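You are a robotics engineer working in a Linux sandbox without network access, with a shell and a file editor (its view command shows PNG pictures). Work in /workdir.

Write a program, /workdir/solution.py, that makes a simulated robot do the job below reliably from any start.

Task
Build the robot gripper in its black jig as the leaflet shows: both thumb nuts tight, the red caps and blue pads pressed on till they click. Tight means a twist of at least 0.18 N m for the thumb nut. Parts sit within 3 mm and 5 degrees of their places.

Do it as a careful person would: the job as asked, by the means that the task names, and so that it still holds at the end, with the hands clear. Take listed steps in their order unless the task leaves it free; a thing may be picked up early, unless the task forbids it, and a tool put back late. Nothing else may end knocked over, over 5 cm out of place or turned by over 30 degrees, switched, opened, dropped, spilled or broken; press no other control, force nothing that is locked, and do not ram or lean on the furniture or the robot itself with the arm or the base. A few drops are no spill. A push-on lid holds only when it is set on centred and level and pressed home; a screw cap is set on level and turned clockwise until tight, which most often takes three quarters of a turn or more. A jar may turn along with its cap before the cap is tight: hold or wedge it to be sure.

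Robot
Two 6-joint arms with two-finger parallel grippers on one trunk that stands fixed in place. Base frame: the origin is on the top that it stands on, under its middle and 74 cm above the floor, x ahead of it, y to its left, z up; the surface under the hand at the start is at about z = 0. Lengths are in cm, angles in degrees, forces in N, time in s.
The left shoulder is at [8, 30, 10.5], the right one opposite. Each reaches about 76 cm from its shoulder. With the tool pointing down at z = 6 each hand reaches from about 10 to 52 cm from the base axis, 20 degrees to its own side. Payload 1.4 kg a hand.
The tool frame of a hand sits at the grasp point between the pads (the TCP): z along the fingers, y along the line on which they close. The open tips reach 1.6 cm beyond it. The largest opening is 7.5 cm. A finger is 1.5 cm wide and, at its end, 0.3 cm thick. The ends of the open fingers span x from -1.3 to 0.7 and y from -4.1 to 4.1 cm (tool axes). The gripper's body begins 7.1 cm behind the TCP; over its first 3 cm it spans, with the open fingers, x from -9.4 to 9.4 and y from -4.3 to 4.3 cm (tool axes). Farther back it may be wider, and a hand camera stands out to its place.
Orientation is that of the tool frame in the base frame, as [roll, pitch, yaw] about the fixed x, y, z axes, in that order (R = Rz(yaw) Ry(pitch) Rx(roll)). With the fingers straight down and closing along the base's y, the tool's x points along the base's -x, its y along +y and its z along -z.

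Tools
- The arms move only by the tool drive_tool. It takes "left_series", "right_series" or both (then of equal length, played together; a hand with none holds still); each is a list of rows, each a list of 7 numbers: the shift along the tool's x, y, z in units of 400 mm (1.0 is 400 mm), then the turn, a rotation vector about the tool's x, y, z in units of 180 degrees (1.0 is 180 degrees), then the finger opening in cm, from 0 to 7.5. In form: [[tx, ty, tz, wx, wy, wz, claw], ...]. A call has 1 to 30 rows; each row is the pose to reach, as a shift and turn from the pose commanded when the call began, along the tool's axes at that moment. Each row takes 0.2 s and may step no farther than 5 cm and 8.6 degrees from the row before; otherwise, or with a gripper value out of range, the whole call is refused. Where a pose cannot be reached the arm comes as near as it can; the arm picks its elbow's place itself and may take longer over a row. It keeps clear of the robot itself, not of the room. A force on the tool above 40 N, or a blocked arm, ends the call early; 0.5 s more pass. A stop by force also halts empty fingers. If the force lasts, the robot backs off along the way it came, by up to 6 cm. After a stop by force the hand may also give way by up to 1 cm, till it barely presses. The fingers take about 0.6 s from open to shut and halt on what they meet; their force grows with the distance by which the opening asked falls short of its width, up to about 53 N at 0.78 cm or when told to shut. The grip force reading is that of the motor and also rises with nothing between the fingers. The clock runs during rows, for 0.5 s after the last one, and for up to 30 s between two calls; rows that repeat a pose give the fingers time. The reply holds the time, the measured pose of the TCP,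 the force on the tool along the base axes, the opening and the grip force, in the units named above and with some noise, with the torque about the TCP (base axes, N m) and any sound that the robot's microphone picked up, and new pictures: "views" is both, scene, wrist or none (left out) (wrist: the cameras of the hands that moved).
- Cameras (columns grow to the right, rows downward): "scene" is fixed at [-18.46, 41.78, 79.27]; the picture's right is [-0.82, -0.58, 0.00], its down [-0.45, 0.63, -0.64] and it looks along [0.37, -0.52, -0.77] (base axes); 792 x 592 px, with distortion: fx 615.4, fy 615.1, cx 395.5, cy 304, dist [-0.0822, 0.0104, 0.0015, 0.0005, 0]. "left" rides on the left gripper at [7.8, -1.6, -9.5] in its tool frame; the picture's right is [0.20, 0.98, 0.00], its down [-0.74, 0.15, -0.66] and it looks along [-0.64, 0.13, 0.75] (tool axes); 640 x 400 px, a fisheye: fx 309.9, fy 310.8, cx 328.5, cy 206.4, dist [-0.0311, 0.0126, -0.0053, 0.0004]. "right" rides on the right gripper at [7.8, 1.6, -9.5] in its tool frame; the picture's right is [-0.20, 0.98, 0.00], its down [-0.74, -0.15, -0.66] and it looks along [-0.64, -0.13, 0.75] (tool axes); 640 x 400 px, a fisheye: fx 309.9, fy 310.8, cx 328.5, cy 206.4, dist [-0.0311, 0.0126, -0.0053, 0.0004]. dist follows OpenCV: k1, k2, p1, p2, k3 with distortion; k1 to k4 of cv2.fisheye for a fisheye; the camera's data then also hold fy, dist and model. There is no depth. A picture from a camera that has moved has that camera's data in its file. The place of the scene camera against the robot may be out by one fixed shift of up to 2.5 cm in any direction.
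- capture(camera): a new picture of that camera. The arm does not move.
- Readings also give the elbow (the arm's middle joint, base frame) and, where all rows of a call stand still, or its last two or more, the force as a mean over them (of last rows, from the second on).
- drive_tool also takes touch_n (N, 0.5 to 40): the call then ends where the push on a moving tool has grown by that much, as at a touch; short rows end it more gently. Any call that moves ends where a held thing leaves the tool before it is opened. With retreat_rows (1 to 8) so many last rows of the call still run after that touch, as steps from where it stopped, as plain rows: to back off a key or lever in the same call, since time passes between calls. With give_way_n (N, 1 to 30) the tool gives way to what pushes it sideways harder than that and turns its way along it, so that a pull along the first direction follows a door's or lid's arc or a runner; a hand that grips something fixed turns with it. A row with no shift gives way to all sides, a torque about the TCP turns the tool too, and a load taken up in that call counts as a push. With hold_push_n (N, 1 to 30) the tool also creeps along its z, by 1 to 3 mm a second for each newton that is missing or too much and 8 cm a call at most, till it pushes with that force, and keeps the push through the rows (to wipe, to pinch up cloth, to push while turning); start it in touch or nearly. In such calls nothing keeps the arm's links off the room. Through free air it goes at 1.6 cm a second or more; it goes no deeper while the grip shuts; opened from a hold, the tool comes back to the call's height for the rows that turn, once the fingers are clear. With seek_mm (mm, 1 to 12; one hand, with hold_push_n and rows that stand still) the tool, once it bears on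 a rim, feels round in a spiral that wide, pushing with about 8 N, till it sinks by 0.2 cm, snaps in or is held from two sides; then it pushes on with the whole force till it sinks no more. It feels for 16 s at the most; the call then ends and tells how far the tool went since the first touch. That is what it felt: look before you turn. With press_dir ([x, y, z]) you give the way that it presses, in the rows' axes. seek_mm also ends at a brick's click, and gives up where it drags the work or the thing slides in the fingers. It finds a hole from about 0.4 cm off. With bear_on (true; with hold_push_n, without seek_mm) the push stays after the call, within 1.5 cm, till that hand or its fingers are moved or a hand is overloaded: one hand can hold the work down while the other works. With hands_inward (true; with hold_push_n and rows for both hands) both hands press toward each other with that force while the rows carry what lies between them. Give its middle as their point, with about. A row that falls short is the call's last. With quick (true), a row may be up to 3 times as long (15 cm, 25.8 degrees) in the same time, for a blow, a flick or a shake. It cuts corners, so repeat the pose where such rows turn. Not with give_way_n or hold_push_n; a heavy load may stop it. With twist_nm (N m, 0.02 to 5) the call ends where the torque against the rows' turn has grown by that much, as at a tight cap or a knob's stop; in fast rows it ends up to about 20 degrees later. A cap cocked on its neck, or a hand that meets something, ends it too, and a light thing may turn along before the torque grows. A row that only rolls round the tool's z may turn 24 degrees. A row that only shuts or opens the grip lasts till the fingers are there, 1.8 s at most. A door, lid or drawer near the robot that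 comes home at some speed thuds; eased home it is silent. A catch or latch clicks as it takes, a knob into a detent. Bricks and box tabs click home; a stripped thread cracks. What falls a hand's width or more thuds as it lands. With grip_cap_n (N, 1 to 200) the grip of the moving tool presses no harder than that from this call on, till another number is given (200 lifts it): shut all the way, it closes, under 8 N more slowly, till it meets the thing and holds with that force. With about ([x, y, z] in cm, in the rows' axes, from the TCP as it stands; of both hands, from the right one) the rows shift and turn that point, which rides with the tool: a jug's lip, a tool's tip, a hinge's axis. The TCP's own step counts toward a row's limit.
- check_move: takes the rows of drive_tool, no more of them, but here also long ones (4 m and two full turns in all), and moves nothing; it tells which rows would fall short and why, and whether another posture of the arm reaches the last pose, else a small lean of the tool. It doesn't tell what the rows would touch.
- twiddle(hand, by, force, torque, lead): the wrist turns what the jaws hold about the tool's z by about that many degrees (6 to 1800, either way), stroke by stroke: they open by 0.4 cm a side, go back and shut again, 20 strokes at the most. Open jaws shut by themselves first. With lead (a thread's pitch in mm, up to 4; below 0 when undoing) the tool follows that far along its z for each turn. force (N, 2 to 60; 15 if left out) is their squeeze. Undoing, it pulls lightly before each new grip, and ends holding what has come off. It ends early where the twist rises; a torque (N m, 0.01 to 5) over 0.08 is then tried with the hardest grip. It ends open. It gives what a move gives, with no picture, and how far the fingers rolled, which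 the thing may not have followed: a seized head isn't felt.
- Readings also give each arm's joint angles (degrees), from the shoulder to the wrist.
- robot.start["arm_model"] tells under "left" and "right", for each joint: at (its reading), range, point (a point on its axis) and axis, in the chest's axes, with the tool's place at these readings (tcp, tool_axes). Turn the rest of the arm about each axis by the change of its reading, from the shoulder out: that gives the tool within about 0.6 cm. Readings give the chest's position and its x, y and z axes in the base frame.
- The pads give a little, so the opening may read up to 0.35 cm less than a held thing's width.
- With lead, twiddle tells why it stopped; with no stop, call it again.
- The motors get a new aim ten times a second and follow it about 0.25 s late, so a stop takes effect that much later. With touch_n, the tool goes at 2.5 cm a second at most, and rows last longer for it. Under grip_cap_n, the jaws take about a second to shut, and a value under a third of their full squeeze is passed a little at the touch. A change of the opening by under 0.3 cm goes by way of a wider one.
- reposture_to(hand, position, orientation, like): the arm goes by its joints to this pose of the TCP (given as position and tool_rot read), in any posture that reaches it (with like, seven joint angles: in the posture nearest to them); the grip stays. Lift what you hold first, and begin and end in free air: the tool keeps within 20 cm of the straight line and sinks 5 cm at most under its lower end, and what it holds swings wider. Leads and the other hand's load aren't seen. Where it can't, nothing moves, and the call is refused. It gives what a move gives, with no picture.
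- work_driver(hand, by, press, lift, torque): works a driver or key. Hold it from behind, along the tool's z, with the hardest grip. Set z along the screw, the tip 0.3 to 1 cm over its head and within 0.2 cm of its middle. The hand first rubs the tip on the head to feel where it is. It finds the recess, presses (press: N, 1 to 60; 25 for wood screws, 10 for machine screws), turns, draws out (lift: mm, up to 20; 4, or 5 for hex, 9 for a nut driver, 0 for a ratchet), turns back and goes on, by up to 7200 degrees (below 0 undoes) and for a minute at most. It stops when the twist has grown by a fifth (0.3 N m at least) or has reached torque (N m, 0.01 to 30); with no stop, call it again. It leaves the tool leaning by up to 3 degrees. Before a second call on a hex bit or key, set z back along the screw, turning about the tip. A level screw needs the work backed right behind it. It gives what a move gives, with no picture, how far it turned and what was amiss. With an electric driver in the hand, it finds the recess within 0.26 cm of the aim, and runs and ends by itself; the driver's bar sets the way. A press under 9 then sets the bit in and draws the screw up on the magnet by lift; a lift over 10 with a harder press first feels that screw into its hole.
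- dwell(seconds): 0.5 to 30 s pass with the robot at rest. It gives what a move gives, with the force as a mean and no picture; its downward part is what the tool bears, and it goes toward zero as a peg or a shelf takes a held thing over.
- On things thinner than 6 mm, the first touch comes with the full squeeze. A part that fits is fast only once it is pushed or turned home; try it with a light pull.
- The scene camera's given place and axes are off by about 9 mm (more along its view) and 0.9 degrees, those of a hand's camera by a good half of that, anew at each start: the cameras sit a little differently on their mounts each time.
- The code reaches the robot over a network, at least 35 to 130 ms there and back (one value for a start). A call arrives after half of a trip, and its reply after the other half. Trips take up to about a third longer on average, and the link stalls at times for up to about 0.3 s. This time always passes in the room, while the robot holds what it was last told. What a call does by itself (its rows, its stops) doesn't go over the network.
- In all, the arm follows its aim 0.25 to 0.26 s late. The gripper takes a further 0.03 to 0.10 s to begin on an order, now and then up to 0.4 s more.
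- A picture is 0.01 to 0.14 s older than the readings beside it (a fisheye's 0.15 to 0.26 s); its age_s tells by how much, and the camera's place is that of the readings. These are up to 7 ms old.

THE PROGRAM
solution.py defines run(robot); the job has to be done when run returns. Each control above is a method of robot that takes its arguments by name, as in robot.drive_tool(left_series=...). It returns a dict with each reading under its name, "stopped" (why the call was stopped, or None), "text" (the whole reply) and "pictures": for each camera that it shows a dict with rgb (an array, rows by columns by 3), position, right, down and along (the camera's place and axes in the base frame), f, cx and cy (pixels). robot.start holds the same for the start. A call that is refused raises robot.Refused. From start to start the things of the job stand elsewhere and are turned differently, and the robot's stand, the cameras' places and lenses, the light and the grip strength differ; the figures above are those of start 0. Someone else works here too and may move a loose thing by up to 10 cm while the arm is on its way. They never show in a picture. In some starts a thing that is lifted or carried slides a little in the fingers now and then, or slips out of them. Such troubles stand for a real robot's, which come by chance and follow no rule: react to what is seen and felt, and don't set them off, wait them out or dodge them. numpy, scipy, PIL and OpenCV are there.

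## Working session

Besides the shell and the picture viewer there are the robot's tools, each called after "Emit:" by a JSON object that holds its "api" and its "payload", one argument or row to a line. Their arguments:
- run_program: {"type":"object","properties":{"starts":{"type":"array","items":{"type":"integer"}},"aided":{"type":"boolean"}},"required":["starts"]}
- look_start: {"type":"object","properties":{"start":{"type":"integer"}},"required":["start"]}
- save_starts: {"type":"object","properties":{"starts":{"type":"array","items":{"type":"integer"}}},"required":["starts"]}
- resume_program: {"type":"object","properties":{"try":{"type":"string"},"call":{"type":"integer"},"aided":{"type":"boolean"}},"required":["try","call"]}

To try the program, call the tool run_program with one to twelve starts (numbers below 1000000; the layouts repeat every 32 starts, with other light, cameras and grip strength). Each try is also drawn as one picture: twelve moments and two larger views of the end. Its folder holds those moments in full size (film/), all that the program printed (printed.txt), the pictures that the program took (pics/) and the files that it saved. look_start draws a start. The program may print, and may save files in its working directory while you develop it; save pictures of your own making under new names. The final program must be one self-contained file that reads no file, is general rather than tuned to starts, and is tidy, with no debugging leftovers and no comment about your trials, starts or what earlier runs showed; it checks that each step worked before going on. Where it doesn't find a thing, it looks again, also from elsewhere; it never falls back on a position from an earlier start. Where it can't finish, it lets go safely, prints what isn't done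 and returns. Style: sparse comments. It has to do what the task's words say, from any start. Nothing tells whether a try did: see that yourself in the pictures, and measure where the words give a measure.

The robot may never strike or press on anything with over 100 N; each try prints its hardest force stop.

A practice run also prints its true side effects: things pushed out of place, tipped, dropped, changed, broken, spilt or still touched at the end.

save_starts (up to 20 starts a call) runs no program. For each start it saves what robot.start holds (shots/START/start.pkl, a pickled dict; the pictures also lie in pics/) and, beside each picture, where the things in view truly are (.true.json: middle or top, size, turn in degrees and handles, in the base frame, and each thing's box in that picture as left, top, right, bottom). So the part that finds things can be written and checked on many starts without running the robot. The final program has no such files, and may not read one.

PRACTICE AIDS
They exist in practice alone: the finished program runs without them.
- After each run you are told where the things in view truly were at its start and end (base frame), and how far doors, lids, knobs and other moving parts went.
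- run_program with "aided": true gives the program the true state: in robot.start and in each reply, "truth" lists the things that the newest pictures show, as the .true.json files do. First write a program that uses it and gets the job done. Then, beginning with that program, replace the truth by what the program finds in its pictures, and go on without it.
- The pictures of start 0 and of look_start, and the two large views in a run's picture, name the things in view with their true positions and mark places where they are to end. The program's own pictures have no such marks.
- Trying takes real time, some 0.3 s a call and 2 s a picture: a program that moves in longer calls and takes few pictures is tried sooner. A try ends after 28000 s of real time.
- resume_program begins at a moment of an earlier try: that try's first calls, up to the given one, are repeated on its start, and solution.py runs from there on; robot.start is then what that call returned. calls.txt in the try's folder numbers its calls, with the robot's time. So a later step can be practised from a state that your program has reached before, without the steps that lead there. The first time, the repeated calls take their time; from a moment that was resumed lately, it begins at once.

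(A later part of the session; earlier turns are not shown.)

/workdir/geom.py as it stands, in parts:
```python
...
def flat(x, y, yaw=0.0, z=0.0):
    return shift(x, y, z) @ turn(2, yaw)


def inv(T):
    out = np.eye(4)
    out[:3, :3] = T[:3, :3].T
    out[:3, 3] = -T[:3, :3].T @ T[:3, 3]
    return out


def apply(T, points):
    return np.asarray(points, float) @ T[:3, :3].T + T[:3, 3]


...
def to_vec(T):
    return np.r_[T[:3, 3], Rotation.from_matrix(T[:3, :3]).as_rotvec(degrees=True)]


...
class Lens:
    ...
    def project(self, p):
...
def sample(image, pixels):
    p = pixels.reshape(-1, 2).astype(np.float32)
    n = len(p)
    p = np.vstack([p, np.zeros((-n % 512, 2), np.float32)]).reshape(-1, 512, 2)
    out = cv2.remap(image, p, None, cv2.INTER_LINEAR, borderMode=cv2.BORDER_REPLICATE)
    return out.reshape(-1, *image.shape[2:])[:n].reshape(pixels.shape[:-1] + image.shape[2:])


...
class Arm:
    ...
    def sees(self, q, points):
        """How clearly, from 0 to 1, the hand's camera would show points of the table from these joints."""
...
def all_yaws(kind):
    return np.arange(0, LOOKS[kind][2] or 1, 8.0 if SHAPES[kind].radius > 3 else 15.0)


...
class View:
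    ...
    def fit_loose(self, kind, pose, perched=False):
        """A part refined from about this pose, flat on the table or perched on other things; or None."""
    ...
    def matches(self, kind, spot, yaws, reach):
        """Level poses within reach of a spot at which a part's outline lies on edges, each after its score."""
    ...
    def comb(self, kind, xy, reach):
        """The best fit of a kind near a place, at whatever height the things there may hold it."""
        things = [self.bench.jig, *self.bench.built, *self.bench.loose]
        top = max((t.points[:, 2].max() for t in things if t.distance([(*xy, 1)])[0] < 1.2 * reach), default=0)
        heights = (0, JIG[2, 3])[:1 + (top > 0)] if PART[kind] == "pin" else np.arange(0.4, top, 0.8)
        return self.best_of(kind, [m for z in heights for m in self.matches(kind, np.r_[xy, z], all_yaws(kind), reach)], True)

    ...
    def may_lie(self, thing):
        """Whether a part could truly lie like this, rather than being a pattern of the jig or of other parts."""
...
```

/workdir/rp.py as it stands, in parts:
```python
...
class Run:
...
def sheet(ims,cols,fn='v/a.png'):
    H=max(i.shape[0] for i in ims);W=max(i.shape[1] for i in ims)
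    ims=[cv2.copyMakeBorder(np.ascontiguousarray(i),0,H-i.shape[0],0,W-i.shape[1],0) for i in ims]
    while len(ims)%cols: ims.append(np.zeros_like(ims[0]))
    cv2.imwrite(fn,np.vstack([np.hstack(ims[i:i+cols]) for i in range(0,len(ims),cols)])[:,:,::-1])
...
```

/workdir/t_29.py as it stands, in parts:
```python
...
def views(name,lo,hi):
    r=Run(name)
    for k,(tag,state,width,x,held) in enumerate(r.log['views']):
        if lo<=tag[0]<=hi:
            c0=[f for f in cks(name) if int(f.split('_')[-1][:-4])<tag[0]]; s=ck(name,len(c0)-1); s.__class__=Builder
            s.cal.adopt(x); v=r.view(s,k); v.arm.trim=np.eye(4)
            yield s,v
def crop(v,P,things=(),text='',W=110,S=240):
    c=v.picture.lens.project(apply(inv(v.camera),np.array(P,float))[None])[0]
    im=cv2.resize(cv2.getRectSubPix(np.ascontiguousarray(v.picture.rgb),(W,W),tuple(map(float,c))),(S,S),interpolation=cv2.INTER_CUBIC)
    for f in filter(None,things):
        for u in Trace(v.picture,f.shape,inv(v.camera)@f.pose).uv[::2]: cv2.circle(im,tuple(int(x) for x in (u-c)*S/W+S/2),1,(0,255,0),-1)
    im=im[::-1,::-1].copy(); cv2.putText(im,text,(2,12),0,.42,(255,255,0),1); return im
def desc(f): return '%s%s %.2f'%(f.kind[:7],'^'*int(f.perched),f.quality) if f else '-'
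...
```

Emit:
{"api": "run_program", "payload": {
  "starts": [1,3,8,11,13,28],
  "aided": true
}}

```text
start 1: the program ran to its end; ended at 635 s after 255 calls; force stops 0; side effects: none; picture: runs/030_start1/film.png
truly, at the start (base frame, cm): gripper palm middle [25.7, -5.0, 2.1], turned -87.0 degrees; left gripper finger middle [45.4, -1.2, 1.7], turned -137.0 degrees; right gripper finger middle [8.4, -12.9, 1.7], turned -128.0 degrees; pivot pin middle [34.4, -39.5, 2.1], turned -78.0 degrees; finger link middle [17.5, -13.2, 0.5], turned -4.0 degrees; pivot pin middle [35.1, -43.0, 2.1], turned -78.0 degrees; finger link middle [47.4, -13.7, 0.5], turned -127.0 degrees; pivot pin middle [35.9, -46.5, 2.1], turned -78.0 degrees; finger link middle [44.2, -42.1, 0.5], turned 127.0 degrees; pivot pin middle [36.7, -50.0, 2.1], turned -78.0 degrees; finger link middle [18.9, -38.1, 0.5], turned -146.0 degrees; palm cover middle [18.0, 13.7, 0.4], turned 100.0 degrees; thumb nut middle [34.2, -7.1, 0.8], turned -11.0 degrees; finger pad middle [44.7, -50.2, 1.0], turned -164.0 degrees; pin cap middle [25.4, -49.3, 0.7], turned -177.0 degrees; pin cap middle [29.7, -57.7, 0.7], turned 114.0 degrees
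truly, at the end (base frame, cm): gripper palm middle [27.2, -24.0, 2.9], turned -90.0 degrees; left gripper finger middle [37.7, -18.8, 2.5], turned -90.0 degrees; right gripper finger middle [37.6, -29.3, 2.5], turned -90.0 degrees; pivot pin middle [34.4, -39.5, 2.1], turned -78.0 degrees; finger link middle [17.5, -13.2, 0.5], turned -4.0 degrees; pivot pin middle [35.1, -43.0, 2.1], turned -78.0 degrees; finger link middle [47.5, -13.6, 0.5], turned -127.0 degrees; pivot pin middle [35.9, -46.5, 2.1], turned -78.0 degrees; finger link middle [44.2, -42.1, 0.5], turned 127.0 degrees; pivot pin middle [36.7, -50.0, 2.1], turned -78.0 degrees; finger link middle [18.9, -38.1, 0.5], turned -146.0 degrees; palm cover middle [18.0, 13.7, 0.4], turned 100.0 degrees; thumb nut middle [34.2, -7.1, 0.8], turned -11.0 degrees; finger pad middle [44.7, -50.2, 1.0], turned -164.0 degrees; pin cap middle [25.4, -49.3, 0.7], turned -177.0 degrees; pin cap middle [29.7, -57.7, 0.7], turned 114.0 degrees
DONE ['l/t', 'l/j', 'r/j', 'r/t', 'r/j'] mem 194 calls 255 cpu 242 real 899 sim 635.3

start 3: the program ran to its end; ended at 4044 s after 355 calls; force stops 0; side effects: none; picture: runs/030_start3/film.png
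truly, at the start (base frame, cm): gripper palm middle [22.5, 42.0, 2.1], turned 29.0 degrees; left gripper finger middle [44.8, 40.9, 1.7], turned -169.0 degrees; right gripper finger middle [18.6, 20.8, 1.7], turned -88.0 degrees; pivot pin middle [35.8, -7.6, 2.1], turned -69.0 degrees; finger link middle [12.2, -16.4, 0.5], turned -64.0 degrees; pivot pin middle [37.1, -11.0, 2.1], turned -69.0 degrees; finger link middle [46.1, 5.3, 0.5], turned 11.0 degrees; pivot pin middle [38.3, -14.3, 2.1], turned -69.0 degrees; finger link middle [13.1, -4.9, 0.5], turned 105.0 degrees; pivot pin middle [39.6, -17.7, 2.1], turned -69.0 degrees; finger link middle [31.6, -29.2, 0.5], turned -107.0 degrees; palm cover middle [36.9, 43.1, 0.4], turned -87.0 degrees; thumb nut middle [41.4, 27.1, 0.8], turned 163.0 degrees; finger pad middle [51.4, -14.3, 1.0], turned -76.0 degrees; pin cap middle [49.8, -9.9, 0.7], turned 56.0 degrees; pin cap middle [36.6, 20.6, 0.7], turned 1.0 degrees
truly, at the end (base frame, cm): gripper palm middle [27.2, 6.0, 2.9], turned -90.0 degrees; left gripper finger middle [37.7, 11.3, 2.5], turned -90.0 degrees; right gripper finger middle [39.7, 3.8, 1.8], turned 96.0 degrees; pivot pin middle [35.8, -7.6, 2.1], turned -69.0 degrees; finger link middle [12.2, -16.4, 0.5], turned -64.0 degrees; pivot pin middle [37.1, -11.0, 2.1], turned -69.0 degrees; finger link middle [46.1, 5.3, 0.5], turned 11.0 degrees; pivot pin middle [38.3, -14.3, 2.1], turned -69.0 degrees; finger link middle [13.1, -4.9, 0.5], turned 105.0 degrees; pivot pin middle [39.6, -17.7, 2.1], turned -69.0 degrees; finger link middle [31.6, -29.2, 0.5], turned -107.0 degrees; palm cover middle [36.9, 43.1, 0.4], turned -87.0 degrees; thumb nut middle [41.4, 27.1, 0.8], turned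 163.0 degrees; finger pad middle [51.4, -14.3, 1.0], turned -76.0 degrees; pin cap middle [49.8, -9.9, 0.7], turned 56.0 degrees; pin cap middle [36.6, 20.6, 0.7], turned 1.0 degrees
GAVE UP ['p/t', 'l/j', 'r/j', 'r/t', 'r/j'] ('right finger', 0) no right finger is to be found mem 260 calls 355 cpu 3660 real 5604 sim 4043.9

start 8: the program ran to its end; ended at 672 s after 265 calls; force stops 0; side effects: none; picture: runs/030_start8/film.png
truly, at the start (base frame, cm): gripper palm middle [23.6, -15.0, 2.1], turned 7.0 degrees; left gripper finger middle [13.1, -40.2, 1.7], turned 0.0 degrees; right gripper finger middle [44.6, -23.5, 1.7], turned 174.0 degrees; pivot pin middle [37.5, -49.9, 2.1], turned -92.0 degrees; finger link middle [37.0, -14.8, 0.5], turned -151.0 degrees; pivot pin middle [37.4, -53.5, 2.1], turned -92.0 degrees; finger link middle [14.9, -55.4, 0.5], turned -11.0 degrees; pivot pin middle [37.3, -57.1, 2.1], turned -92.0 degrees; finger link middle [20.1, -67.3, 0.5], turned -52.0 degrees; pivot pin middle [37.2, -60.7, 2.1], turned -92.0 degrees; finger link middle [27.6, -56.3, 0.5], turned -59.0 degrees; palm cover middle [12.3, -0.7, 0.4], turned -35.0 degrees; thumb nut middle [46.6, -10.6, 0.8], turned -30.0 degrees; finger pad middle [43.6, -45.8, 1.0], turned -112.0 degrees; pin cap middle [35.9, -66.2, 0.7], turned 68.0 degrees; pin cap middle [52.4, -67.2, 0.7], turned -44.0 degrees
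truly, at the end (base frame, cm): gripper palm middle [27.2, -34.0, 2.9], turned -90.0 degrees; left gripper finger middle [37.7, -28.7, 2.5], turned -89.0 degrees; right gripper finger middle [37.7, -39.3, 2.5], turned -90.0 degrees; pivot pin middle [37.5, -49.9, 2.1], turned -92.0 degrees; finger link middle [37.0, -14.8, 0.5], turned -151.0 degrees; pivot pin middle [37.4, -53.5, 2.1], turned -92.0 degrees; finger link middle [14.9, -55.4, 0.5], turned -11.0 degrees; pivot pin middle [37.3, -57.1, 2.1], turned -92.0 degrees; finger link middle [20.1, -67.3, 0.5], turned -52.0 degrees; pivot pin middle [37.2, -60.7, 2.1], turned -92.0 degrees; finger link middle [27.6, -56.3, 0.5], turned -59.0 degrees; palm cover middle [12.3, -0.7, 0.4], turned -35.0 degrees; thumb nut middle [46.6, -10.6, 0.8], turned -30.0 degrees; finger pad middle [43.6, -45.8, 1.0], turned -112.0 degrees; pin cap middle [35.9, -66.2, 0.7], turned 68.0 degrees; pin cap middle [52.4, -67.2, 0.7], turned -44.0 degrees
DONE ['p/t', 'l/t', 'l/j', 'r/j', 'r/t', 'r/j'] mem 210 calls 265 cpu 241 real 914 sim 672.1

start 11: the program ran to its end; ended at 823 s after 310 calls; force stops 0; side effects: none; picture: runs/030_start11/film.png
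truly, at the start (base frame, cm): gripper palm middle [29.4, 5.1, 2.1], turned 16.0 degrees; left gripper finger middle [44.6, 34.3, 1.7], turned 119.0 degrees; right gripper finger middle [42.3, 7.0, 1.7], turned -169.0 degrees; pivot pin middle [34.1, -20.9, 2.1], turned -122.0 degrees; finger link middle [43.9, -27.2, 0.5], turned -92.0 degrees; pivot pin middle [32.2, -24.0, 2.1], turned -122.0 degrees; finger link middle [46.4, -15.9, 0.5], turned -15.0 degrees; pivot pin middle [30.3, -27.0, 2.1], turned -122.0 degrees; finger link middle [22.1, -47.9, 0.5], turned -157.0 degrees; pivot pin middle [28.4, -30.1, 2.1], turned -122.0 degrees; finger link middle [6.3, -11.8, 0.5], turned 48.0 degrees; palm cover middle [5.6, 14.9, 0.4], turned -72.0 degrees; thumb nut middle [41.9, 18.8, 0.8], turned 156.0 degrees; finger pad middle [24.2, -35.6, 1.0], turned -18.0 degrees; pin cap middle [15.0, -39.3, 0.7], turned 16.0 degrees; pin cap middle [40.4, -47.1, 0.7], turned 154.0 degrees
truly, at the end (base frame, cm): gripper palm middle [27.2, -9.0, 2.9], turned -90.0 degrees; left gripper finger middle [37.6, -3.8, 2.5], turned -90.0 degrees; right gripper finger middle [37.7, -14.2, 2.5], turned -90.0 degrees; pivot pin middle [34.3, -20.8, 2.1], turned -117.0 degrees; finger link middle [43.9, -27.2, 0.5], turned -92.0 degrees; pivot pin middle [32.6, -24.0, 2.1], turned -118.0 degrees; finger link middle [46.5, -15.9, 0.5], turned -18.0 degrees; pivot pin middle [30.9, -27.2, 2.1], turned -118.0 degrees; finger link middle [22.1, -47.9, 0.5], turned -157.0 degrees; pivot pin middle [29.2, -30.4, 2.1], turned -120.0 degrees; finger link middle [6.3, -11.8, 0.5], turned 48.0 degrees; palm cover middle [5.6, 14.9, 0.4], turned -72.0 degrees; thumb nut middle [41.9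, 18.8, 0.8], turned 156.0 degrees; finger pad middle [24.2, -35.6, 1.0], turned -18.0 degrees; pin cap middle [15.0, -39.3, 0.7], turned 16.0 degrees; pin cap middle [40.4, -47.1, 0.7], turned 154.0 degrees
DONE ['p/t', 'l/t', 'l/j', 'r/j', 'r/t', 'r/j'] mem 286 calls 310 cpu 320 real 1114 sim 822.8

start 13: the program ran to its end; ended at 1972 s after 328 calls; force stops 0; side effects: none; picture: runs/030_start13/film.png
truly, at the start (base frame, cm): gripper palm middle [18.4, 1.5, 2.1], turned -168.0 degrees; left gripper finger middle [22.4, 12.9, 1.7], turned -80.0 degrees; right gripper finger middle [36.5, 5.0, 1.7], turned 149.0 degrees; pivot pin middle [38.7, -28.3, 2.1], turned -99.0 degrees; finger link middle [20.3, -18.6, 0.5], turned 21.0 degrees; pivot pin middle [38.1, -31.9, 2.1], turned -99.0 degrees; finger link middle [29.2, -42.3, 0.5], turned 161.0 degrees; pivot pin middle [37.5, -35.4, 2.1], turned -99.0 degrees; finger link middle [44.2, -43.5, 0.5], turned -15.0 degrees; pivot pin middle [37.0, -39.0, 2.1], turned -99.0 degrees; finger link middle [49.3, -16.1, 0.5], turned 14.0 degrees; palm cover middle [54.1, 16.4, 0.4], turned 34.0 degrees; thumb nut middle [36.8, 30.2, 0.8], turned 117.0 degrees; finger pad middle [44.0, -25.0, 1.0], turned 82.0 degrees; pin cap middle [44.8, -13.4, 0.7], turned -168.0 degrees; pin cap middle [24.5, -47.7, 0.7], turned 1.0 degrees
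truly, at the end (base frame, cm): gripper palm middle [27.2, -14.0, 2.9], turned -90.0 degrees; left gripper finger middle [37.7, -8.7, 2.5], turned -90.0 degrees; right gripper finger middle [37.7, -19.3, 2.5], turned -90.0 degrees; pivot pin middle [38.7, -28.3, 2.1], turned -101.0 degrees; finger link middle [20.3, -18.6, 0.5], turned 21.0 degrees; pivot pin middle [38.1, -31.9, 2.1], turned -99.0 degrees; finger link middle [29.2, -42.3, 0.5], turned 161.0 degrees; pivot pin middle [37.5, -35.4, 2.1], turned -99.0 degrees; finger link middle [44.2, -43.5, 0.5], turned -15.0 degrees; pivot pin middle [37.0, -39.0, 2.1], turned -99.0 degrees; finger link middle [49.3, -16.1, 0.5], turned 13.0 degrees; palm cover middle [54.1, 16.4, 0.4], turned 34.0 degrees; thumb nut middle [36.8, 30.2, 0.8], turned 117.0 degrees; finger pad middle [44.0, -25.0, 1.0], turned 82.0 degrees; pin cap middle [47.0, -14.9, 0.7], turned -104.0 degrees; pin cap middle [24.5, -47.7, 0.7], turned 1.0 degrees
DONE ['p/t', 'l/t', 'l/j', 'r/j', 'r/t', 'r/j'] mem 217 calls 328 cpu 1505 real 2786 sim 1972.0

start 28: the program ran to its end; ended at 714 s after 261 calls; force stops 0; side effects: none; picture: runs/030_start28/film.png
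truly, at the start (base frame, cm): gripper palm middle [9.2, 11.1, 2.1], turned 138.0 degrees; left gripper finger middle [26.8, 12.0, 1.7], turned -152.0 degrees; right gripper finger middle [39.9, 24.7, 1.7], turned -8.0 degrees; pivot pin middle [40.4, -20.2, 2.1], turned -94.0 degrees; finger link middle [34.1, -24.2, 0.5], turned 12.0 degrees; pivot pin middle [40.1, -23.8, 2.1], turned -94.0 degrees; finger link middle [33.7, -47.3, 0.5], turned 88.0 degrees; pivot pin middle [39.9, -27.4, 2.1], turned -94.0 degrees; finger link middle [48.2, -18.3, 0.5], turned -19.0 degrees; pivot pin middle [39.6, -30.9, 2.1], turned -94.0 degrees; finger link middle [43.2, -40.1, 0.5], turned -31.0 degrees; palm cover middle [24.3, 28.1, 0.4], turned -52.0 degrees; thumb nut middle [46.9, 14.9, 0.8], turned -86.0 degrees; finger pad middle [20.6, -2.3, 1.0], turned 25.0 degrees; pin cap middle [17.7, -15.2, 0.7], turned 44.0 degrees; pin cap middle [19.9, -8.7, 0.7], turned -91.0 degrees
truly, at the end (base frame, cm): gripper palm middle [27.2, -4.0, 2.9], turned -90.0 degrees; left gripper finger middle [37.7, 1.3, 2.5], turned -90.0 degrees; right gripper finger middle [37.7, -9.2, 2.5], turned -90.0 degrees; pivot pin middle [40.4, -20.2, 2.1], turned -94.0 degrees; finger link middle [34.1, -24.2, 0.5], turned 12.0 degrees; pivot pin middle [40.1, -23.8, 2.1], turned -94.0 degrees; finger link middle [33.7, -47.3, 0.5], turned 88.0 degrees; pivot pin middle [39.9, -27.4, 2.1], turned -94.0 degrees; finger link middle [48.2, -18.3, 0.5], turned -19.0 degrees; pivot pin middle [39.6, -30.9, 2.1], turned -94.0 degrees; finger link middle [43.2, -40.1, 0.5], turned -31.0 degrees; palm cover middle [24.3, 28.1, 0.4], turned -52.0 degrees; thumb nut middle [46.9, 14.9, 0.8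], turned -86.0 degrees; finger pad middle [20.6, -2.3, 1.0], turned 25.0 degrees; pin cap middle [17.7, -15.2, 0.7], turned 44.0 degrees; pin cap middle [19.9, -8.7, 0.7], turned -91.0 degrees
DONE ['l/t', 'l/j', 'r/j', 'r/t', 'r/j'] mem 265 calls 261 cpu 277 real 1000 sim 713.7
```

```bash
cd /workdir; for s in 1 3 8 11 13 28; do echo == $s; grep -v "^$" runs/030_start$s/dbg.txt | sed -E 's/ creep \[[^]]*\]/c/g; s/ (jig|touch|width) -?[0-9.]+//g; s/ +/ /g; s/ held [^]]*\]//g; s/ 4\/0.0 [^]]*\]//; s/ check [^]]*\]/ ck/' | cut -c1-190 | grep -v "^ put down" | grep -A4 DROP | grep -v "^--"; done
```

```text
== 1
 DROP left finger table [-20. 9. 5.58 22.37 59.62 -36.92] 85 @85
left finger right p8 r0 s0 w1.6 [-19. 12.] seen 0.64 0.72
 DROP left finger jig [-5.1 6.11 6.66 0. 0. 36.02] 99 @99
left finger right p0 r0 s0 w1.6 [-8. 9.] seen 0.67 0.75 perched [-5.66 7.56 0.87 1.39 -0.34 26.53]ccc ck @126
right finger right p0 r0 s0 w1.6 [-11. -25.] seen 0.62 0.70
 DROP right finger jig [ 6.07 0.16 6.59 0. 0. 13.13] 140 @140
lying right finger right p45 r0 s0 w0.8 [10. 3.] seen 0.61 0.72 perched [ 12.29 4.03 0.04 -9.24 13.24 -73.26]
right finger right p0 r0 s0 w1.6 [ 28. -15.] seen 0.62 0.70 TROUBLE the right finger lies otherwise than was thought
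right finger right p0 r0 s0 w1.6 [ 28. -15.] seen 0.63 0.71
 DROP right finger table [-20. -6. 7.58 32.36 60.2 -49.96] 174 @174
lying right finger right p-15 r0 s0 w0.8 [-25. -7.] seen 0.53 0.63
right finger right p0 r0 s0 w1.6 [-27. -12.] seen 0.67 0.75
 DROP right finger jig [ 3.83 -0.58 7.1 0. 0. -19.33] 206 @206
right finger right p0 r0 s0 w0.8 [6. 3.] seen 0.43 0.68 perched [ 3.37 1.64 0.81 -0.08 -0.91 -42.07]
right finger right p0 r0 s0 w1.6 [-17. -6.] seen 0.66 0.74ccc ck @254
RESULT DONE ['l/t', 'l/j', 'r/j', 'r/t', 'r/j']
== 3
 DROP palm table [ 22. -6. 6.07 47.04 -61.88 -91.27] 59 @59
palm right p8 r0 s0 w5.0 [21. -7.] seen 0.59 0.69c ck @84
left finger left p0 r0 s0 w1.6 [-35. 12.] seen 0.61 0.69
 [LOST [-26.58 -5.85 0. ] 8.544283071864541 0.0 ] TROUBLE the left finger slipped out of the hand
left finger left p0 r0 s0 w1.6 [-27. 1.] seen 0.63 0.71
 DROP left finger jig [ -1.93 -0.33 8.07 0. 0. -16.51] 112 @112
left finger left p0 r0 s0 w1.6 [-3. 3.] seen 0.63 0.71 perched [-1.53 0.79 0.77 0.54 1.18 10.97]c ck @134
right finger left p0 r0 s0 w1.6 [-15. -15.] seen 0.58 0.67
 DROP right finger jig [ 1.48 -2.19 6.95 0. 0. 12.6 ] 147 @147
right finger left p0 r0 s0 w1.6 [3. 1.] seen 0.64 0.73 perched [ 1.74 -1.16 0.88 0.06 0.25 10.25]
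 DROP right finger table [ 16. -9. 7.93 77.97 34.48 -112.52] 159 @159
right finger right p22 r0 s0 w1.6 [13. -4.] seen 0.61 0.69
 [LOST [12.01 -4.76 0. ] 5.731668120902196 0.0 ] TROUBLE the right finger slipped out of the hand
right finger left p0 r0 s0 w1.6 [6. 4.] TROUBLE the right finger is not where it was
right finger left p15 r0 s0 w1.6 [13. -4.] seen 0.65 0.73 TROUBLE the right finger lies otherwise than was thought
 DROP right finger jig [ 0.56 1.51 8.27 0. 0. 41.92] 204 @204 TROUBLE no right finger is to be found TROUBLE no right finger is to be found TROUBLE no right finger is to be found TROUBLE no 
RESULT GAVE UP ['p/t', 'l/j', 'r/j', 'r/t', 'r/j'] ('right finger', 0) no right finger is to be found
== 8
 DROP palm table [-32. -9. 8.01 71.14 12.89 17.75] 45 @45
palm right p0 r0 s0 w5.0 [-32. -8.] seen 0.66 0.75c ck @70
left finger right p0 r0 s0 w0.8 [ 6. -20.] seen 0.62 0.71
left finger right p0 r0 s0 w1.6 [16. -9.] seen 0.62 0.70
 DROP left finger table [-17. -9. 7.6 39.28 -58.97 59.08] 98 @98
lying left finger right p0 r0 s0 w0.8 [-11. -4.] seen 0.56 0.68 perched [-12.43 -6.09 0.02 6. -1.29 -37.11]
lying left finger right p-15 r0 s0 w0.8 [-17. -9.] seen 0.59 0.69
left finger right p0 r0 s0 w1.6 [-36. -6.] seen 0.54 0.68
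 DROP left finger jig [ 0.78 -0.02 8.04 0. 0. -7.45] 149 @149
left finger right p0 r0 s0 w1.6 [-0. 3.] seen 0.63 0.73 perched [ 0.92 -0.22 0.88 -0.05 -1.56 -7.87]cc ck @176
right finger right p0 r0 s0 w1.6 [-11. 11.] seen 0.60 0.69
 DROP right finger jig [ 7.71 0.87 8.96 0. 0. 30.57] 190 @190
right finger right p0 r0 s0 w1.6 [8. 8.] seen 0.64 0.74 perched [ 9.64 5.28 0.79 0.64 -0.62 64.02]
 DROP right finger table [-32. -6. 8.12 4.69 65.52 -7.27] 201 @201
lying right finger left p-15 r0 s0 w0.8 [-37. -12.] seen 0.61 0.71
right finger right p0 r0 s0 w1.6 [-35. -6.] seen 0.65 0.73 TROUBLE the right finger lies otherwise than was thought
right finger right p0 r0 s0 w1.6 [-35. -5.] seen 0.59 0.68
 DROP right finger jig [2.77 1.58 6.32 0. 0. 6.67] 235 @235
right finger right p0 r0 s0 w1.6 [2. 6.] seen 0.65 0.73 perched [ 0.91 2.68 0.83 0.7 -1.68 14.6 ]ccc ck @264
RESULT DONE ['p/t', 'l/t', 'l/j', 'r/j', 'r/t', 'r/j']
== 11
 DROP palm table [ 19. -12. 6.78 -55.44 -35.83 58.76] 51 @51
palm right p-8 r0 s0 w5.0 [ 20. -12.] seen 0.63 0.71
palm right p0 r0 s0 w5.0 [37. -3.] seen 0.64 0.71c ck @101
left finger left p0 r0 s0 w0.8 [-43. 11.] seen 0.59 0.68
left finger left p15 r0 s0 w1.6 [-35. 3.] seen 0.63 0.71
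 DROP left finger table [-17. -6. 8.35 -12.22 -69.63 -17.32] 134 @134
lying left finger left p45 r0 s0 w0.8 [-16. -16.] TROUBLE the lying left finger is not where it was
lying left finger left p45 r0 s0 w0.8 [-12. -19.] seen 0.60 0.71
left finger right p0 r0 s0 w1.6 [-23. -9.] seen 0.54 0.68 TROUBLE the left finger lies otherwise than was thought
left finger right p0 r0 s0 w1.6 [-23. -9.] seen 0.59 0.67
 DROP left finger jig [ -5.1 -1.62 8.93 0. 0. -21.59] 168 @168
left finger left p8 r0 s0 w1.6 [-5. 6.] seen 0.63 0.72 perched [ -7.09 4.87 0.97 13.91 -4.93 -91.03]c ck @192
right finger left p30 r0 s0 w1.6 [-16. 9.] seen 0.64 0.71
 DROP right finger jig [ 4.29 1.22 6.82 0. 0. -16.61] 208 @208
lying right finger right p-15 r0 s0 w0.8 [3. 9.] seen 0.64 0.74 perched [ 3.27 6.6 0.89 -0.21 -3.04 -164.93]
right finger right p0 r0 s0 w1.6 [31. 13.] seen 0.62 0.70
 DROP right finger table [-17. -6. 8.01 -6.08 68.15 8.96] 246 @246
lying right finger left p-15 r0 s0 w0.8 [-19. -15.] seen 0.50 0.61
right finger right p0 r0 s0 w1.6 [-16. -15.] seen 0.59 0.67
 DROP right finger jig [3.31 6.47 8.41 0. 0. 0.38] 285 @285
right finger right p0 r0 s0 w1.6 [ 7. 11.] seen 0.61 0.69 perched [ 5.35 8.33 0.84 1.92 -1.27 3.1 ]cc ck @309
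RESULT DONE ['p/t', 'l/t', 'l/j', 'r/j', 'r/t', 'r/j']
== 13
 DROP palm table [ -32. -9. 6.07 -41.43 68.63 -101.46] 46 @46
palm left p0 r0 s0 w5.0 [-34. -9.] seen 0.62 0.70
palm right p0 r0 s0 w5.0 [-20. -6.] seen 0.63 0.72ccc ck @103
left finger right p0 r0 s0 w1.6 [-27. -11.] seen 0.57 0.69
 DROP left finger table [-23. -9. 7.35 81.35 -18.03 135. ] 121 @121
left finger right p8 r0 s0 w1.6 [-30. -13.] seen 0.60 0.70
 DROP left finger jig [-1.39 2.77 6.56 0. 0. 0.48] 138 @138 TROUBLE no left finger is to be found
lying left finger right p-15 r0 s0 w0.8 [0. 7.] seen 0.63 0.73 perched [-0.07 3.91 0.87 -0.78 -1.36 -5.92]
left finger right p0 r0 s0 w1.6 [-15. -15.] seen 0.51 0.65c ck @231
right finger left p0 r0 s0 w1.6 [-19. 3.] seen 0.55 0.71
right finger right p0 r0 s0 w1.6 [-20. -15.] seen 0.58 0.66
 DROP right finger jig [ 8.44 5.24 6.81 0. 0. 34.02] 267 @267
right finger right p0 r0 s0 w1.6 [ 7. 10.] seen 0.63 0.71 perched [ 7.84 6.43 0.85 0.89 -1.17 41.82]
 DROP right finger table [-23. -15. 7.69 27.3 62.74 -41.48] 283 @283
right finger right p8 r0 s0 w1.6 [-30. -12.] seen 0.61 0.71
 DROP right finger jig [ 5.5 2.64 8.78 0. 0. -37.69] 300 @300
right finger right p0 r0 s0 w1.6 [12. 4.] seen 0.61 0.69 perched [ 9.13 3.92 0.97 7.02 -8.09 -59.24]cc ck @327
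RESULT DONE ['p/t', 'l/t', 'l/j', 'r/j', 'r/t', 'r/j']
== 28
 DROP left finger table [ 1. -21. 7. -21.69 -69.52 -29.94] 84 @84
lying left finger left p45 r0 s0 w0.8 [ -1. -25.] seen 0.60 0.69
left finger left p0 r0 s0 w1.6 [ -8. -18.] seen 0.63 0.70
 DROP left finger jig [ -8.19 0.55 8.72 0. 0. -15.27] 117 @117
left finger left p0 r0 s0 w1.6 [-10. 8.] seen 0.62 0.69 perched [-11.05 4.63 0.6 4.44 -6.58 -42.37]c ck @142
right finger left p15 r0 s0 w1.6 [-29. 7.] seen 0.63 0.70
 DROP right finger jig [ -0.94 1.91 7.48 0. 0. -34.57] 156 @156
right finger right p0 r0 s0 w1.6 [2. 3.] seen 0.66 0.75 perched [ -1.37 2.98 0.81 -0.04 -2.34 -51.08]
 DROP right finger table [-14. -15. 7.61 16.85 63.99 -26.18] 173 @173
lying right finger left p0 r0 s0 w0.8 [-18. -23.] seen 0.63 0.72
lying right finger left p-15 r0 s0 w0.8 [-14. -15.] seen 0.60 0.70
right finger left p15 r0 s0 w1.6 [-17. -2.] seen 0.56 0.68
 DROP right finger jig [ 1.01 3.79 6.27 0. 0. -49.18] 222 @222
right finger right p0 r0 s0 w0.8 [4. 5.] seen 0.64 0.73 perched [ 0.54 4.08 0.85 0.02 0.17 -48.51]
right finger right p0 r0 s0 w1.6 [28. -3.] seen 0.61 0.69c ck @260
RESULT DONE ['l/t', 'l/j', 'r/j', 'r/t', 'r/j']
```

```bash
cd /workdir && cat > t_30.py <<'E'
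from t_29 import *
ims=[]
for name,lo,hi,P,part in (('030_start3',205,213,(2.2,5.5,1.5),'right finger'),('030_start13',139,147,(0,6,1.5),'left finger')):
  for s,v in list(views(name,lo,hi))[:6]:
    ims.append(crop(v,P,[],'%d'%(v.tag[0]),W=200,S=300))
sheet(ims,6,'v/b.png')
r=Run('030_start3')
for n,name,kw,rep,t in r.log['calls']:
    if 204<n<210 and rep.get('truth'): print(n,[t for t in rep['truth'] if 'right gripper' in t['name']])
E
python t_30.py
```

```text
205 [{'name': 'right gripper finger', 'centre': [39.7, 3.8, 1.8], 'size': [4.9, 9.7, 3.3], 'yaw': 96.0, 'tilt': 168, 'foot_top_z': [-0.9, 4.6]}]
206 [{'name': 'right gripper finger', 'centre': [39.7, 3.8, 1.8], 'size': [4.9, 9.7, 3.3], 'yaw': 96.0, 'tilt': 168, 'foot_top_z': [-0.9, 4.6]}]
207 [{'name': 'right gripper finger', 'centre': [39.7, 3.8, 1.8], 'size': [4.9, 9.7, 3.3], 'yaw': 96.0, 'tilt': 168, 'foot_top_z': [-0.9, 4.6]}]
208 [{'name': 'right gripper finger', 'centre': [39.7, 3.8, 1.8], 'size': [4.9, 9.7, 3.3], 'yaw': 96.0, 'tilt': 168, 'foot_top_z': [-0.9, 4.6]}]
209 [{'name': 'right gripper finger', 'centre': [39.7, 3.8, 1.8], 'size': [4.9, 9.7, 3.3], 'yaw': 96.0, 'tilt': 168, 'foot_top_z': [-0.9, 4.6]}]
```

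View /workdir/v/b.png

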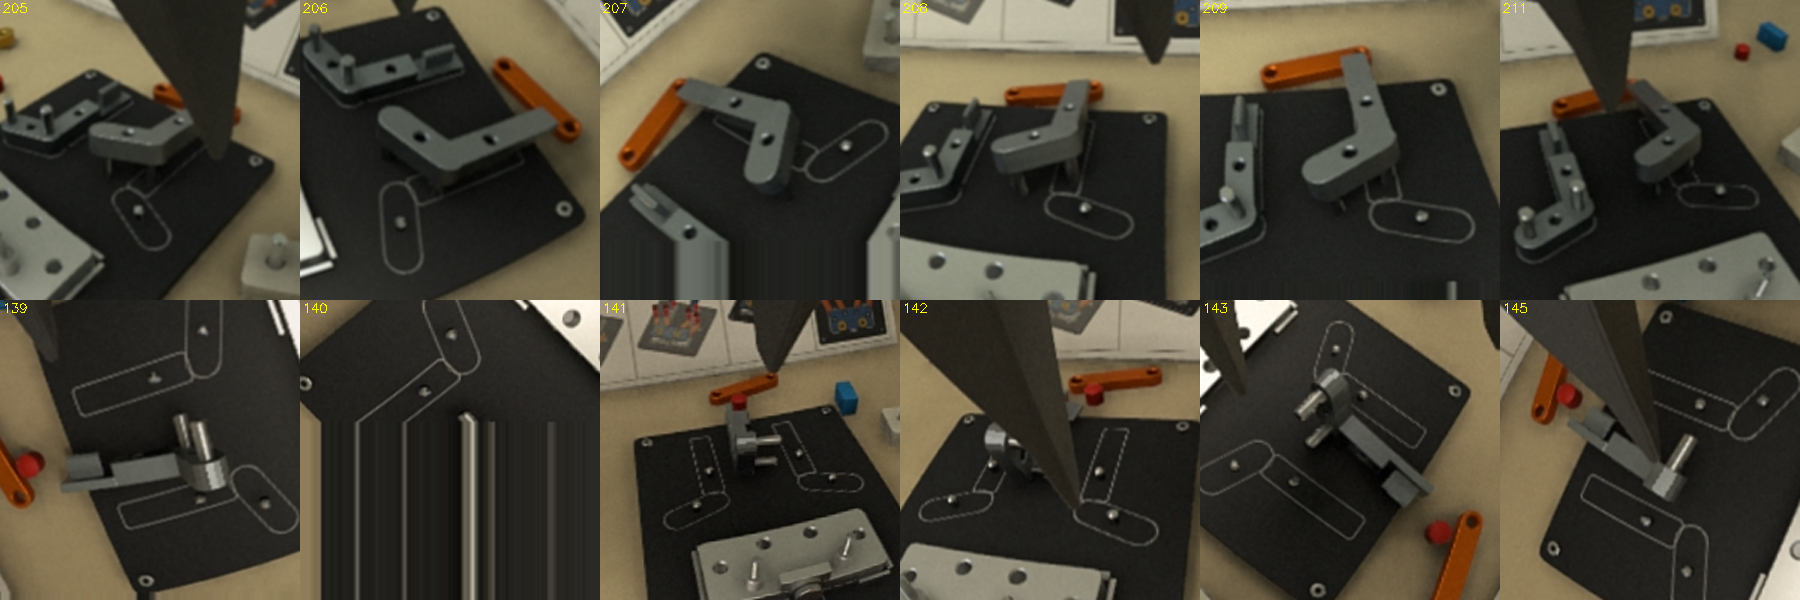

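```bash
cd /workdir && cat > t_30.py <<'E'
from t_29 import *
ims=[]
for s,v in list(views('030_start13',139,147))[:6]:
    s.bench.upset={'left finger'}; k='lying left finger'; P=flat(-.07,3.91,-5.9,.8)
    f=v.fit_loose(k,P,True); t0=time.time()
    g=v.comb(k,(0,6),3.3); t1=time.time()-t0
    ms=sorted([m for z in np.arange(.4,2,.8) for m in v.matches(k,np.r_[0,6,z],all_yaws(k),3.3)],key=lambda m:-m[0])[:5]
    print(v.tag,desc(f),f and v.may_lie(f),'comb',desc(g),'%.1fs'%t1,[(round(float(a),2),to_vec(p)[[0,1,2,5]].round().tolist()) for a,p in ms],'sees',v.arm.sees(v.state[1],np.array([(0,6,5.5),(0,6,0.)])))
    if f:
        light=v.picture.colour[...,0]; inner=apply(f.pose,[c.mean(0) for c in f.shape.corners]); px=v.picture.lens.project(apply(inv(v.camera),inner))
        print('   light',sample(light,px)/np.percentile(light,70), to_vec(f.pose))
    ims.append(crop(v,(0,6,1.5),[f],'%d'%(v.tag[0]),W=200,S=300))
sheet(ims,6,'v/b.png')
E
python t_30.py
```

```text
(139, 'right') lying l^ 0.52 True comb lying l^ 0.52 0.7s [(0.57, [-0.0, 4.0, 0.0, -8.0]), (0.55, [-0.0, 4.0, 1.0, -8.0]), (0.44, [0.0, 4.0, 1.0, 0.0]), (0.43, [0.0, 4.0, 0.0, 0.0]), (0.41, [-1.0, 4.0, 0.0, -16.0])] sees [0.93 0.  ]
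   light [0.5  0.79 0.62 0.65 1.12 0.78] [-0.07  3.75  1.25 -4.43  0.94 -5.88]
(140, 'right') - None comb - 0.4s [(0.36, [0.0, 3.0, 0.0, -112.0]), (0.33, [3.0, 7.0, 0.0, -176.0]), (0.32, [0.0, 2.0, 1.0, -112.0]), (0.32, [1.0, 3.0, 0.0, -120.0]), (0.32, [2.0, 8.0, 1.0, -168.0])] sees [0. 0.]
(141, 'right') lying l^ 0.39 True comb lying l^ 0.40 0.6s [(0.43, [-0.0, 4.0, 0.0, -8.0]), (0.43, [-0.0, 4.0, 1.0, -8.0]), (0.38, [0.0, 4.0, 0.0, 0.0]), (0.37, [-0.0, 3.0, 1.0, 0.0]), (0.37, [0.0, 3.0, 0.0, -16.0])] sees [0.74 0.  ]
   light [0.12 0.51 0.57 0.58 0.54 0.74] [-0.15  3.69  1.08 -0.69  0.43 -6.68]
(142, 'right') - None comb - 0.4s [(0.48, [-3.0, 12.0, 1.0, -80.0]), (0.46, [-1.0, 11.0, 0.0, -64.0]), (0.45, [-1.0, 10.0, 1.0, -64.0]), (0.44, [-0.0, 11.0, 0.0, -56.0]), (0.44, [-2.0, 12.0, 0.0, -72.0])] sees [0. 0.]
(143, 'right') lying l^ 0.52 True comb lying l^ 0.53 0.8s [(0.59, [-0.0, 4.0, 0.0, -8.0]), (0.56, [-0.0, 4.0, 1.0, -8.0]), (0.45, [-1.0, 4.0, 0.0, -16.0]), (0.42, [-1.0, 4.0, 1.0, -16.0]), (0.39, [-0.0, 4.0, 1.0, 0.0])] sees [0.93 0.  ]
   light [0.26 0.66 0.4  0.53 0.75 0.96] [-0.13  3.95  0.83 -0.79  0.56 -6.63]
(145, 'right') lying l^ 0.43 True comb lying l^ 0.44 0.7s [(0.54, [-0.0, 4.0, 0.0, -8.0]), (0.52, [-0.0, 4.0, 1.0, -8.0]), (0.43, [0.0, 4.0, 0.0, 0.0]), (0.42, [2.0, 10.0, 0.0, -176.0]), (0.42, [0.0, 4.0, 1.0, 0.0])] sees [0. 0.]
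   light [1.08 0.64 0.66 0.58 0.76 1.5 ] [-0.22  3.85  0.91 -1.5   0.2  -6.54]
```

```bash
cd /workdir && ls && ls src && wc -l src/* && cat mkfinal.sh mk.sh
```

```text
ba.py
cal1.py
calls.py
dev.py
devsrc
dry.py
exp
fake.py
final.py
final_a.py
geom.py
geom_old.py
jigba.py
jigba2.py
jigba3.py
jigfit.pkl
jigobs.pkl
jigposes.pkl
jigs.pkl
kinfit.py
kinfit2.py
look.py
m_grip.py
m_jig.py
m_parts.py
mk.sh
mkfinal.sh
mm.py
mont.py
pics
prep.py
resume.txt
rp.py
runs
sf.py
shots
solution.py
src
src_bak1
src_bak2
src_bak3
src_bak4
src_bak5
src_bak6
src_bak7
start0
sub.py
summ.py
t1.py
t_13.py
t_29.py
t_29b.py
t_29c.py
t_30.py
t_cls.py
t_comb.py
t_comb2.py
t_det.py
t_dev.py
t_dim.py
t_fake.py
t_far.py
t_fp.py
t_held.py
t_id.py
t_jig.py
t_l10.py
t_land.py
t_land2.py
t_lean.py
t_none.py
t_oor.py
t_oor2.py
t_orc.py
t_orc2.py
t_orc3.py
t_per.py
t_per2.py
t_per3.py
t_pin.py
t_plan.py
t_push.py
t_rough.py
t_route.py
t_s28.py
t_seat.py
t_see.py
t_sight.py
t_sph.py
t_stop.py
t_tip.py
t_tr.py
t_under.py
t_why.py
v
views.pkl
0_head.txt
a_geom.py
b_cam.py
c_edges.py
d_models.py
e_calib.py
f_arms.py
g_find.py
h_scout.py
i_grasp.py
j_handle.py
k_build.py
z_run.py
     5 src/0_head.txt
   123 src/a_geom.py
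    63 src/b_cam.py
   253 src/c_edges.py
   131 src/d_models.py
   119 src/e_calib.py
   347 src/f_arms.py
   315 src/g_find.py
   149 src/h_scout.py
   151 src/i_grasp.py
   327 src/j_handle.py
   269 src/k_build.py
    11 src/z_run.py
  2263 total
#!/bin/bash
# the tidy single file
cat src/0_head.txt src/[a-z]_*.py | grep -v '#DBG$' > ${1:-solution.py}; python -c "import ast,sys;ast.parse(open('${1:-solution.py}').read())"
#!/bin/bash
# mk.sh exp/eN.py : dev build
cat src/[a-y]_*.py > geom.py; cat geom.py devsrc/log.py $1 > solution.py; python -c "import solution"
```

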